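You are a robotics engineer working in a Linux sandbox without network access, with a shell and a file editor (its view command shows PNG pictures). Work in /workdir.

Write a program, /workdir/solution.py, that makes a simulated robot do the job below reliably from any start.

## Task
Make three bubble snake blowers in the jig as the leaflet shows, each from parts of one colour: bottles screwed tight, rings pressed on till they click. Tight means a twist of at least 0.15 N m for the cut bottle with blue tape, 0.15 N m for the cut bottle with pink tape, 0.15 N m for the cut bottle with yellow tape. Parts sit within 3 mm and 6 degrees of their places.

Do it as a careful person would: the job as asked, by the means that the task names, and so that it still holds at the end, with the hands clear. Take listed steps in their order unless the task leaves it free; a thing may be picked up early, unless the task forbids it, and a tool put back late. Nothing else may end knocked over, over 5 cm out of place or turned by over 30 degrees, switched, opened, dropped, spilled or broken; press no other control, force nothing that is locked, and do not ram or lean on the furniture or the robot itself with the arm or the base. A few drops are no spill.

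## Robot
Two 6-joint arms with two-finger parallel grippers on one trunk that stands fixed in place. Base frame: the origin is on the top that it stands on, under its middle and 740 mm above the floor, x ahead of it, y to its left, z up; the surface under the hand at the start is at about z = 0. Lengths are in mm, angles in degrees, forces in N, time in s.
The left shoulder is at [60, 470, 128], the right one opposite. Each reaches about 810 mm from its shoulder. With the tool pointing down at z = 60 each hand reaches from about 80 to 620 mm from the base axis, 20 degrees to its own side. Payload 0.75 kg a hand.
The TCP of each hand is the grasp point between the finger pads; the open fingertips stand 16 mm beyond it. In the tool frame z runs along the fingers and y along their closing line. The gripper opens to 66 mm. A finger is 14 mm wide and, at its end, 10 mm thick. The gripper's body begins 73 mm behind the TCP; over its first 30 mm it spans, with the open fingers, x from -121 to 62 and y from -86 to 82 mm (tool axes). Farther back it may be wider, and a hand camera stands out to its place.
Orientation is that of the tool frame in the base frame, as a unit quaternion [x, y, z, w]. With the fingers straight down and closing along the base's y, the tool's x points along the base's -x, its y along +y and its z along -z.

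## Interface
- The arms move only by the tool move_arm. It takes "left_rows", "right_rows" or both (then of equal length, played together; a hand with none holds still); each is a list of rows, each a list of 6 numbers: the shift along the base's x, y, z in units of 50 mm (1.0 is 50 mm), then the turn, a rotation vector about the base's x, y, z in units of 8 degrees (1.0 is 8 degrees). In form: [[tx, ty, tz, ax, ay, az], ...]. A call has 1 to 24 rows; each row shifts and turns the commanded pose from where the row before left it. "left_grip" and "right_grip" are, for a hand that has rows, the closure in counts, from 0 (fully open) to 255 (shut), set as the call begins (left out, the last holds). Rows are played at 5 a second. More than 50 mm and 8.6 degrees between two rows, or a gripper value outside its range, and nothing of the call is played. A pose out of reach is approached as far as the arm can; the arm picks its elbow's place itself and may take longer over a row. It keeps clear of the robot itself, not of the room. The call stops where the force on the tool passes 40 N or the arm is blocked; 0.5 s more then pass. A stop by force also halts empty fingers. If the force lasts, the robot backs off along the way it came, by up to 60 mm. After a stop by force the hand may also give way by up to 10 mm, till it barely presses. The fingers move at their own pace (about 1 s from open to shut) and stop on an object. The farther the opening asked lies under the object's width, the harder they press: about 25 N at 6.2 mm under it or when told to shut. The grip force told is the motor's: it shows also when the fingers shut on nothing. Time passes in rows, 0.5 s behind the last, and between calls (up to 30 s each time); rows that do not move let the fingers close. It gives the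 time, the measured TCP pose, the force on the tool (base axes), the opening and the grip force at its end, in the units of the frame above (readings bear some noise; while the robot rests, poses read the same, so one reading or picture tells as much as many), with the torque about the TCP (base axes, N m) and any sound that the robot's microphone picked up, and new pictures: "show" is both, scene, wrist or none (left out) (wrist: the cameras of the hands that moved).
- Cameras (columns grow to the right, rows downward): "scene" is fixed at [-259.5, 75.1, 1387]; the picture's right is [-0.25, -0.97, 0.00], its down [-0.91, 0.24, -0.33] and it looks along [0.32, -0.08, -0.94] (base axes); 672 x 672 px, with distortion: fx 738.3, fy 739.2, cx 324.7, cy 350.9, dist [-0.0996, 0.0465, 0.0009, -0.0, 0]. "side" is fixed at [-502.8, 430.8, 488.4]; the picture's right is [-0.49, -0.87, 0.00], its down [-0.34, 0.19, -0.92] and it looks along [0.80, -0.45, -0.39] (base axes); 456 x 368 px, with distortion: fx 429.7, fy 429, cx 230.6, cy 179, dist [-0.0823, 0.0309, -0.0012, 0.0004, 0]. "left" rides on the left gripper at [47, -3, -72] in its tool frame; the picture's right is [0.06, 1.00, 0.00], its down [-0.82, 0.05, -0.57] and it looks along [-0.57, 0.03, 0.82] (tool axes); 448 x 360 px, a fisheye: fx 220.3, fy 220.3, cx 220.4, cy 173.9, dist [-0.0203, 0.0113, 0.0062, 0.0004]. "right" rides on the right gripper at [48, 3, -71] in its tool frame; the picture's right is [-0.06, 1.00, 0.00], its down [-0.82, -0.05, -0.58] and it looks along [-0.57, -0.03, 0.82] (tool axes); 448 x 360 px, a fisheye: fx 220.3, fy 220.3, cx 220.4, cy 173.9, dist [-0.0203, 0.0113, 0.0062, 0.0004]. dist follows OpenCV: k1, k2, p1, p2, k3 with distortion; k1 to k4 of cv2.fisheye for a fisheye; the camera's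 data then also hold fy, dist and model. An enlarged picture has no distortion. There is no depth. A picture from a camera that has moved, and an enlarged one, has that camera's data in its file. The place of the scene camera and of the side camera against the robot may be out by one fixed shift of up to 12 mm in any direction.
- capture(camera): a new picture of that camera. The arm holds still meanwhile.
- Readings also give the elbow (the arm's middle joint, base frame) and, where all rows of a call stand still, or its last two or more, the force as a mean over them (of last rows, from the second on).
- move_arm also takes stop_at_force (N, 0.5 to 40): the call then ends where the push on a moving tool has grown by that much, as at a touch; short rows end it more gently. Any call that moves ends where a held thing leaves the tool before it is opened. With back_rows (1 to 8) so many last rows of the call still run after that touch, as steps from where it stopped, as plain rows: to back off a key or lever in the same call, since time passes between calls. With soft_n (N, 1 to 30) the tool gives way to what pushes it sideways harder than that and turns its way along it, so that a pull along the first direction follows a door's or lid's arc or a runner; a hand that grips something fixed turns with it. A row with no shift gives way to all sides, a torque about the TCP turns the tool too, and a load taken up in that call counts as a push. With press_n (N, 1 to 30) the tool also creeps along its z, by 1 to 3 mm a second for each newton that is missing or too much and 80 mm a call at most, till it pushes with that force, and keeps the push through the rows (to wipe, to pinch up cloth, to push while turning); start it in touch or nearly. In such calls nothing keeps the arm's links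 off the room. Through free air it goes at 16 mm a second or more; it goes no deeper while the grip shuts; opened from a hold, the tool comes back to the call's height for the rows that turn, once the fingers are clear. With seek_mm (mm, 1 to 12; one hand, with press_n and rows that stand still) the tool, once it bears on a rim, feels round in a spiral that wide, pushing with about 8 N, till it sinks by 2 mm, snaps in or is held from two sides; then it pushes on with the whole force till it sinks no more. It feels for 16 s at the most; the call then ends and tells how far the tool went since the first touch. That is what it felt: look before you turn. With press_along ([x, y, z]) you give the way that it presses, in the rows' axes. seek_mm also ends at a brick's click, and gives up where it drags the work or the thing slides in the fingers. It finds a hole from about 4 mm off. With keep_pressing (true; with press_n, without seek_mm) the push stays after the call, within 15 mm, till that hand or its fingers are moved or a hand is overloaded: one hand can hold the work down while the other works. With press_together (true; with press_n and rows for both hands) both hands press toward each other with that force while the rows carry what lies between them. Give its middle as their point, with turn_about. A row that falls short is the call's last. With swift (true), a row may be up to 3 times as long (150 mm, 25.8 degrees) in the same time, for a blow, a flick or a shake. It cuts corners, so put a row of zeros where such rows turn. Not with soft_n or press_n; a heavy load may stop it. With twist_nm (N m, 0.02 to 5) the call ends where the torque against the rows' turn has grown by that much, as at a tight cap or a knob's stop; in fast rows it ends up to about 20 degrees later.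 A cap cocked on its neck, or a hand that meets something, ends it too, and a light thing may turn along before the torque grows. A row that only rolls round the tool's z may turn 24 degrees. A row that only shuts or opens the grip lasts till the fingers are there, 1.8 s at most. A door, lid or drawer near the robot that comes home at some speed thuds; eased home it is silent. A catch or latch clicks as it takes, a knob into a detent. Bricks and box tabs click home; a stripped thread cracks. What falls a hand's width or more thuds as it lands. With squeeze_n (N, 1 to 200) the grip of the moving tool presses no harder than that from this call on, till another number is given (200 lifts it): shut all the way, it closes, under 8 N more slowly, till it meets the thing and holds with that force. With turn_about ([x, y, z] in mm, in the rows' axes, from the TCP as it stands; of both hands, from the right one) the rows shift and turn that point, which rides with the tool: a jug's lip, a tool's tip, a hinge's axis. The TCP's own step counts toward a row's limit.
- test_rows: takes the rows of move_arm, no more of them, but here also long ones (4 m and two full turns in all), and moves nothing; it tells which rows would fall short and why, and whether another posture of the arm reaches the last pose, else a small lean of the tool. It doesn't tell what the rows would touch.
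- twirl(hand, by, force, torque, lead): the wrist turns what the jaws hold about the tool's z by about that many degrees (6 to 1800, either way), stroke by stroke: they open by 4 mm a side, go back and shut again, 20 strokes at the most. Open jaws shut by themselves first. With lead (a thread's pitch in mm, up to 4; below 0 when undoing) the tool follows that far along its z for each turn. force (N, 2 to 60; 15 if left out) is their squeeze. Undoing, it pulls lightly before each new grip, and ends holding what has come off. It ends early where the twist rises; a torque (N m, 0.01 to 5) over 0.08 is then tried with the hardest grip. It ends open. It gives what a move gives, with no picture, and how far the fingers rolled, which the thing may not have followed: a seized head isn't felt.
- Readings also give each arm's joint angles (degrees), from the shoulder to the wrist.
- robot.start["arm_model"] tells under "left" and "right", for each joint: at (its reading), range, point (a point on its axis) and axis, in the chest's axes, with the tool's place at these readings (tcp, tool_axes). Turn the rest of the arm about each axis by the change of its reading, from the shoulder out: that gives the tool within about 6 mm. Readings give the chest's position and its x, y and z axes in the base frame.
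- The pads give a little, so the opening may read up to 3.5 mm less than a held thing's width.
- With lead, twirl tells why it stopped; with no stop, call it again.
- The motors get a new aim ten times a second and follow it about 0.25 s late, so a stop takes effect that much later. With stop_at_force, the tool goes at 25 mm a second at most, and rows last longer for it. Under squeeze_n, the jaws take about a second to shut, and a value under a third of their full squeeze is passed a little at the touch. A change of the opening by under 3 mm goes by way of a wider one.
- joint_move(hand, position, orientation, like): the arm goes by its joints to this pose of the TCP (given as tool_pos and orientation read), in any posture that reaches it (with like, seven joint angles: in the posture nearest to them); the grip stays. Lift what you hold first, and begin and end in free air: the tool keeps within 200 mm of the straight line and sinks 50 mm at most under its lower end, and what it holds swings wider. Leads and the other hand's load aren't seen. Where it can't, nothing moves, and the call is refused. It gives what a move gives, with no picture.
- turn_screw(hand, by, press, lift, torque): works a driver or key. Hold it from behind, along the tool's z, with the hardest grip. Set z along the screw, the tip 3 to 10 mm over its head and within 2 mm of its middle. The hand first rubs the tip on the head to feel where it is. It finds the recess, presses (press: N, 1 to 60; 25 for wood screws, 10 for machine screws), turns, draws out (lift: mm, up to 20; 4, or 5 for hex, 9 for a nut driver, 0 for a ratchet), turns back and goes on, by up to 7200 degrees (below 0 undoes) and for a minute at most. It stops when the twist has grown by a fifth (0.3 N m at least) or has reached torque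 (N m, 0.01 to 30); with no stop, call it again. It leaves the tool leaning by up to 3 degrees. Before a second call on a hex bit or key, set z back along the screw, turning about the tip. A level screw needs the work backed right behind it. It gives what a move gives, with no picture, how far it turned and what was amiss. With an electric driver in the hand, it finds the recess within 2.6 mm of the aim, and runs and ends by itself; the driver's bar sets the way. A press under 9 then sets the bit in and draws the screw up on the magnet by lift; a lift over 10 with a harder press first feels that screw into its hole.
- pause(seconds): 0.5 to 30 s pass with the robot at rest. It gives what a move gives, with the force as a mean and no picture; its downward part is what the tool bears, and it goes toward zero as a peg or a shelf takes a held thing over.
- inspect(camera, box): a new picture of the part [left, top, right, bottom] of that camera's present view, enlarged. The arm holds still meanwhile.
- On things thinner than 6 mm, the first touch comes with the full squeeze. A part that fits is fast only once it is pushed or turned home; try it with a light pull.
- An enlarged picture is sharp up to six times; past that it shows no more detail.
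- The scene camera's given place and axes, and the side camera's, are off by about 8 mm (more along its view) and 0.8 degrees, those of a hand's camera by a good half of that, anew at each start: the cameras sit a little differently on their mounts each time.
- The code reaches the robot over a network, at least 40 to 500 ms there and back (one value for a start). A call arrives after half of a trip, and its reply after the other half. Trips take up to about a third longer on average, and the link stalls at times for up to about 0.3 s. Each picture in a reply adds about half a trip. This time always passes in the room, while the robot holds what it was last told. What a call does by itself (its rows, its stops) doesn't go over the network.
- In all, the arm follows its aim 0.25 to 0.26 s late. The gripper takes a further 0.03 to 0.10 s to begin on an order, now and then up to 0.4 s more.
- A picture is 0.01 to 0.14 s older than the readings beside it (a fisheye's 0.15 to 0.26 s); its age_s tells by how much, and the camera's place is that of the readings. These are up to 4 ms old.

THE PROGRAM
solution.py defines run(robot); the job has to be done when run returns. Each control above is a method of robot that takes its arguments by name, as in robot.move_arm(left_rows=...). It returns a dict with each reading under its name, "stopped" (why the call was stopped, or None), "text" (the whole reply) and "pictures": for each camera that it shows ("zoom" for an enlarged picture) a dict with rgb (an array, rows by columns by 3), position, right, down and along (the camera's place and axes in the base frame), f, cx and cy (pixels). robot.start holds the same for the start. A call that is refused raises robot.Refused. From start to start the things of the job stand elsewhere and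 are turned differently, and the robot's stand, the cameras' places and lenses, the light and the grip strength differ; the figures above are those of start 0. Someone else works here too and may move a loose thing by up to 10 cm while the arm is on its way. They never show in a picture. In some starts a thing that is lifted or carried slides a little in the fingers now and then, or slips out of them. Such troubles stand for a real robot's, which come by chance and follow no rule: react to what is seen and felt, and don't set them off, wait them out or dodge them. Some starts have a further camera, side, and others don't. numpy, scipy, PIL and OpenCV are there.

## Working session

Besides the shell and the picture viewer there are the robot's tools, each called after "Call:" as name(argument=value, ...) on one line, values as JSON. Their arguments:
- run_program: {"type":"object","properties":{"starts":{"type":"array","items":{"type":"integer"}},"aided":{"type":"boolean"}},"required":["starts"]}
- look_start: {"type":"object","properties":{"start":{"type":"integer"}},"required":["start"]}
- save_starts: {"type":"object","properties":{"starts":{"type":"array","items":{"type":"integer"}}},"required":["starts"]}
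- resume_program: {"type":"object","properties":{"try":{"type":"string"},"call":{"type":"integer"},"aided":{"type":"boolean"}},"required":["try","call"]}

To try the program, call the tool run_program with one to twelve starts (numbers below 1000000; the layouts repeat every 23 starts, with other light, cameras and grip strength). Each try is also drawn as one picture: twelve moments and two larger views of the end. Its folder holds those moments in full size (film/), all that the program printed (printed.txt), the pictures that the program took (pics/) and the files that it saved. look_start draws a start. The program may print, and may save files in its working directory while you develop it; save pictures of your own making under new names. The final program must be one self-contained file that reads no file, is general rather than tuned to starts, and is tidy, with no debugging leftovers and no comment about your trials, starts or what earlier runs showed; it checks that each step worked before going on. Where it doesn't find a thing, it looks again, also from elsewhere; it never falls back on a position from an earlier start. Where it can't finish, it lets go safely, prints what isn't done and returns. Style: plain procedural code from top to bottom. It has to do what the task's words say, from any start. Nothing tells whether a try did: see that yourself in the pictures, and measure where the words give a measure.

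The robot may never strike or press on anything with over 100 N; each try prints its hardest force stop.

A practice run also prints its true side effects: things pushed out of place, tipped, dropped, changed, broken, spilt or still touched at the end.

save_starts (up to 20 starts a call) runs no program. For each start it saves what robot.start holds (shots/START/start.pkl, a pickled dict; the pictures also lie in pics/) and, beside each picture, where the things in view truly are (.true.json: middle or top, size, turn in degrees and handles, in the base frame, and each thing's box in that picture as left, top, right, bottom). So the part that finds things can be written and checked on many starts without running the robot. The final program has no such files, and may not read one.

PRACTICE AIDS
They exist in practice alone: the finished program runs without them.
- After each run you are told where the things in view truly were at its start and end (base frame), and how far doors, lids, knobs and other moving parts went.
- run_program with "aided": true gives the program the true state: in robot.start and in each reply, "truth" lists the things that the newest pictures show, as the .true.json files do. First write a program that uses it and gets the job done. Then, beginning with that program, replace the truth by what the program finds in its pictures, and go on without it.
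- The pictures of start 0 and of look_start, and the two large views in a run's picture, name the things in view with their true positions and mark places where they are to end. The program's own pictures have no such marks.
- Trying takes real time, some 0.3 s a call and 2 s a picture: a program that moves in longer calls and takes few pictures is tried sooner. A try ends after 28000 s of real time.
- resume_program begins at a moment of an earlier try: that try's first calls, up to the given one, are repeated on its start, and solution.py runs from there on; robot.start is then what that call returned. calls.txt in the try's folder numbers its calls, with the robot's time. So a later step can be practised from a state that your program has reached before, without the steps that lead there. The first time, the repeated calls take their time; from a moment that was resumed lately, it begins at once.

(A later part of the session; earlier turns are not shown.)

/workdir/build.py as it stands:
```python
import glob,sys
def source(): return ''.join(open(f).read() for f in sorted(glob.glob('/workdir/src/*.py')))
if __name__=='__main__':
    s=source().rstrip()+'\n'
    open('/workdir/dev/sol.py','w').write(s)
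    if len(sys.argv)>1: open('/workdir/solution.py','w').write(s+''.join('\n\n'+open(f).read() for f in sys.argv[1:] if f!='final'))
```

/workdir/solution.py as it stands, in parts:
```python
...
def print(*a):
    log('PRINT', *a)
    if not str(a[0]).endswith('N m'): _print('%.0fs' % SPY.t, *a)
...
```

```bash
cd /workdir && sed -n 19,215p src/g_plan.py
```

```text
def part_for(kind, colour):
    return kind, 'orange' if kind == 'valve' else colour


def placed(job, kind, colour):
    """The part of a kind that sits in the blower of a colour, or None."""
    return next((thing for thing in job['things'] if thing['socket'] == colour and thing['part'][0] == kind), None)


def seat_of(job, kind, colour):
    bearer = placed(job, BEARERS.get(kind), colour)
    return (bearer['T'] if bearer else job['jig'] @ shift(SOCKETS[colour])) @ shift(z=SEATS[kind])


def width_at(kind, height):
    return 2 * np.interp(height, *np.array(PROFILES[kind]).T)


def opening_for(width):
    return min(66., width + 18)


def grasp_of(height, tilt, heading):
    """A tool pose in a part's frame, with the middle of the pads on the part's axis."""
    return pointing(UP * height, heading, tilt) @ shift(*-PADS)


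def strain(arm, kind, width, tool, points):
    """How awkward it is to come straight down to a tool pose with open fingers; infinite where it can't be done."""
    if tool[2, 2] > -.2 or abs(tool[2, 1]) > .45:
        return np.inf
    path = [joints_for(arm, shift(z=rise) @ tool) for rise in (RISES[kind], 0, RISES[kind] / 2)]
    if any(q is None for q in path):
        return np.inf
    room = 12.
    for q in path:
        room = min(room, arm_room(arm['hand'], q, opening_for(width), points))
        if room < 1:
            return np.inf
    if norm(np.abs(tool[:2, 3]) - SHOULDER[:2]) < 190:  # the robot keeps its bases clear of a fully open hand
        room = min(room, max(.8, hand_room(tool, 66, ROBOT_SKIN) - 4))
    elbow, (roll, pitch, twist) = min(q[2] for q in path), np.abs(path[1][3:])
    failures = sum(norm(T[:3, 3] - tool[:3, 3]) < 20 and np.sum(T[:3, :3] * tool[:3, :3]) > 2.85 for T in arm['failed'])
    return (12 / room + (max(0, 60 - elbow) / 12) ** 2 + (roll / 70) ** 2 + (twist / 170) ** 2 + max(0, 25 - pitch) / 10
            + ((180 - lean(tool)) / 30) ** 2 + 20 * tool[2, 1] ** 2 + 4 * failures)


def covered(kind, T, points, margin):
    """Whether any of the points lies in the way of a part that goes straight up from T."""
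    P = apply(inv(T), np.vstack([points[:, :3] - UP * rise for rise in range(8, RISES[kind], 8)]))
    return (norm(P[:, :2], axis=1) < np.interp(P[:, 2], *np.array(PROFILES[kind]).T, -99, -99) + margin).any()


def place_for(job, thing, T, socket=None, gone=()):
    """A pose for a thing among the obstacles, with room to remember how awkward its grasps are."""
    stack = [other for other in job['things'] if socket and other['socket'] == socket]
    points = obstacles(job, thing, *stack, *gone)
    blocked = covered(thing['part'][0], T, points[len(job['furniture']):], 5 if socket else -3)
    near = norm(points[:, :2] - T[:2, 3], axis=1) < 170 + 1.2 * points[:, 2]
    return dict(kind=thing['part'][0], T=T, socket=socket, points=points[near], blocked=blocked, strains={})


def strains_at(place, arm, height, tilt):
    """How awkward each heading of a grasp is. A bottle is screwed in with an upright hand."""
    key, kind = (arm['hand'], height, tilt), place['kind']
    if key not in place['strains']:
        barred = place['blocked'] or place['socket'] and kind == 'bottle' and (tilt, height) != (0, GRIP_HEIGHTS[kind])
        unsure = max(0, TELLING_TILTS.get(kind, tilt) - tilt) / 7 if place['socket'] else 0
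        place['strains'][key] = np.full(len(HEADINGS), np.inf) if barred else np.array(
            [strain(arm, kind, width_at(kind, height), place['T'] @ grasp_of(height, tilt, heading), place['points'])
             for heading in HEADINGS]) + abs(height - GRIP_HEIGHTS[kind]) / 50 + unsure
    return place['strains'][key]


def best_move(job, start, goal):
    """The best way for one hand to take a part from one place to another."""
    best, kind, turns = NO_MOVE, start['kind'], HEADINGS - HEADINGS[:, None]
    for (height, tilt), arm in itertools.product(GRIPS[kind], job['arms'].values()):
        if (max(0, abs(tilt) - lean(goal['T'])) / 30) ** 2 + 2 > best['cost']:
            break
        picks = strains_at(start, arm, height, tilt)
        if np.isinf(picks).all():
            continue
        costs = picks[:, None] + strains_at(goal, arm, height, tilt)
        if kind == 'mouthpiece' and goal['socket']:
            costs[turns % 60 != 0] = np.inf
        i, j = np.unravel_index(costs.argmin(), costs.shape)
        if costs[i, j] < best['cost']:
            best = dict(cost=costs[i, j], arm=arm, grasp=grasp_of(height, tilt, HEADINGS[i]), width=width_at(kind, height),
                        goal=goal['T'] @ spin(turns[i, j]), socket=goal['socket'])
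    return best


def cheapest(moves):
    return min(moves, key=lambda move: move['cost'], default=NO_MOVE)


def best_way(job, start, goal, *stops):
    """The first move and the whole cost of the best way that calls at no more than one place of each list of stops."""
    best = best_move(job, start, goal)
    for place in stops[0] if stops and best['cost'] > 10 else []:
        move = best_move(job, start, place)
        if move['cost'] + 4 < best['cost']:
            best = cheapest([best, dict(move, cost=move['cost'] + 2 + best_way(job, place, goal, *stops[1:])['cost'])])
    return best


def free_spots(job, kind):
    """Free spots on the table, some that suit each hand and some that suit both."""
    spots, points = mesh(np.arange(120, 481, 15), np.arange(-420, 421, 15)).reshape(-1, 2), obstacles(job)
    room = cKDTree(points[points[:, 2] < 200, :2]).query(spots)[0] - radius_of(kind)
    left, right = (norm(spots - SHOULDER[:2] * [1, s], axis=1) for s in SIDE.values())
    for reach, count in ((np.maximum(left, right), 3), (np.abs(left - 350), 2), (np.abs(right - 350), 2)):
        score = np.where(room > 18, reach - 2 * np.minimum(room, 70), np.inf)
        for _ in range(count):
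            if np.isfinite(score.min()):
                spot = spots[score.argmin()]
                score[norm(spots - spot, axis=1) < 70] = np.inf
                yield spot


def resting_places(job, thing):
    """Free places where a thing can stand, and free places where it can lie."""
    kind, points = thing['part'][0], obstacles(job, thing)
    spots = list(free_spots(job, kind))
    lying = [on_table(kind, rot([0, 0, yaw]) @ rot([0, LYING[kind], 0]), spot)
             for spot in spots[-4:] for yaw in range(0, 360, 60) if kind in LYING]
    return ([place_for(job, thing, shift(*spot)) for spot in spots],
            [place_for(job, thing, T) for T in lying if part_room(kind, T, points) > 15])


def least_strain(job, place):
    best = np.inf
    for (height, tilt), arm in itertools.product(GRIPS[place['kind']], job['arms'].values()):
        if best > 6:
            best = min(best, strains_at(place, arm, height, tilt).min())
    return best


def gap_to(thing, point):
    """The distance, seen from above, from a point to a thing."""
    return norm(apply(thing['T'], SKINS[thing['part'][0]][:, :3])[:, :2] - point[:2], axis=1).min()


def hindrance(job, thing, place, waiting):
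    """The loose thing that had better be cleared away from a place, if any."""
    middle, awkward = centre_of(dict(thing, T=place['T'])), least_strain(job, place)
    near = sorted((other for other in job['things'] if not other['socket'] and gap_to(other, middle) < 120
                   and not any(other is one for one in (thing, *waiting))), key=lambda other: gap_to(other, middle))
    for count, other in enumerate(near[:4] if awkward > 6 else [], 1):
        if least_strain(job, place_for(job, thing, place['T'], place['socket'], near[:count])) + 4 < awkward:
            return other
    return None


def ends_for(job, thing, colour):
    """The place of a thing and, with a colour, its seat in that blower."""
    start = place_for(job, thing, thing['T'])
    return [start, place_for(job, thing, seat_of(job, thing['part'][0], colour), colour)] if colour else [start]


def next_move(job, thing, colour=None, waiting=()):
    """The move that gets a thing nearer to the blower of a colour or, with no colour, out of the way."""
    ends, best = ends_for(job, thing, colour), NO_MOVE
    for place in ends if len(waiting) < 2 else []:
        other = hindrance(job, thing, place, waiting)
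        move = next_move(job, other, None, (*waiting, thing)) if other else NO_MOVE
        if move['cost'] < 40:
            return dict(move, cost=move['cost'] + 8)
    standing, lying = resting_places(job, thing)
    for stops in ([standing], [lying + standing, standing]):
        if best['cost'] > 25 and colour:
            best = best_way(job, *ends, *stops)
        elif best['cost'] > 25:
            best = cheapest(best_move(job, *ends, place) for place in stops[0])
    if np.isinf(best['cost']) and lean(thing['T']) > 135:  # first to where there is room to turn it over
        best = cheapest(best_move(job, ends[0], place_for(job, thing, turned_over(place['kind'], place['T']))) for place in standing)
    return dict(best, thing=thing)


def plan(job, steps):
    """The next move toward one of the steps: to a blower, to a better place, or clearing the way."""
    pairs = [(thing, colour) for kind, colour in steps for thing in job['things']
             if thing['part'] == part_for(kind, colour) and not thing['socket']]
    best = cheapest(dict(best_move(job, *ends_for(job, *pair)), thing=pair[0]) for pair in pairs)
    for pair in pairs:
        if best['cost'] > (10 if best.get('socket') else 25):
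            best = cheapest([best, next_move(job, *pair)])
    return best
```

```bash
cd /workdir && python3 build.py final && python3 -c "
import solution
s=open('solution.py').read(); t=open('runs/048_start529/solution.py').read()
print('imports ok', callable(solution.run), '| same code as last batch:', t.startswith(s))"; grep -c "open(\|pickle\|RESUME\|Spy\|truth" solution.py; grep -c "thud" runs/048_start*/log.txt
```

```text
imports ok True | same code as last batch: True
0
runs/048_start512/log.txt:0
runs/048_start513/log.txt:0
runs/048_start514/log.txt:0
runs/048_start515/log.txt:0
runs/048_start516/log.txt:0
runs/048_start517/log.txt:0
runs/048_start518/log.txt:0
runs/048_start519/log.txt:0
runs/048_start520/log.txt:0
runs/048_start521/log.txt:0
runs/048_start522/log.txt:0
runs/048_start529/log.txt:0
```

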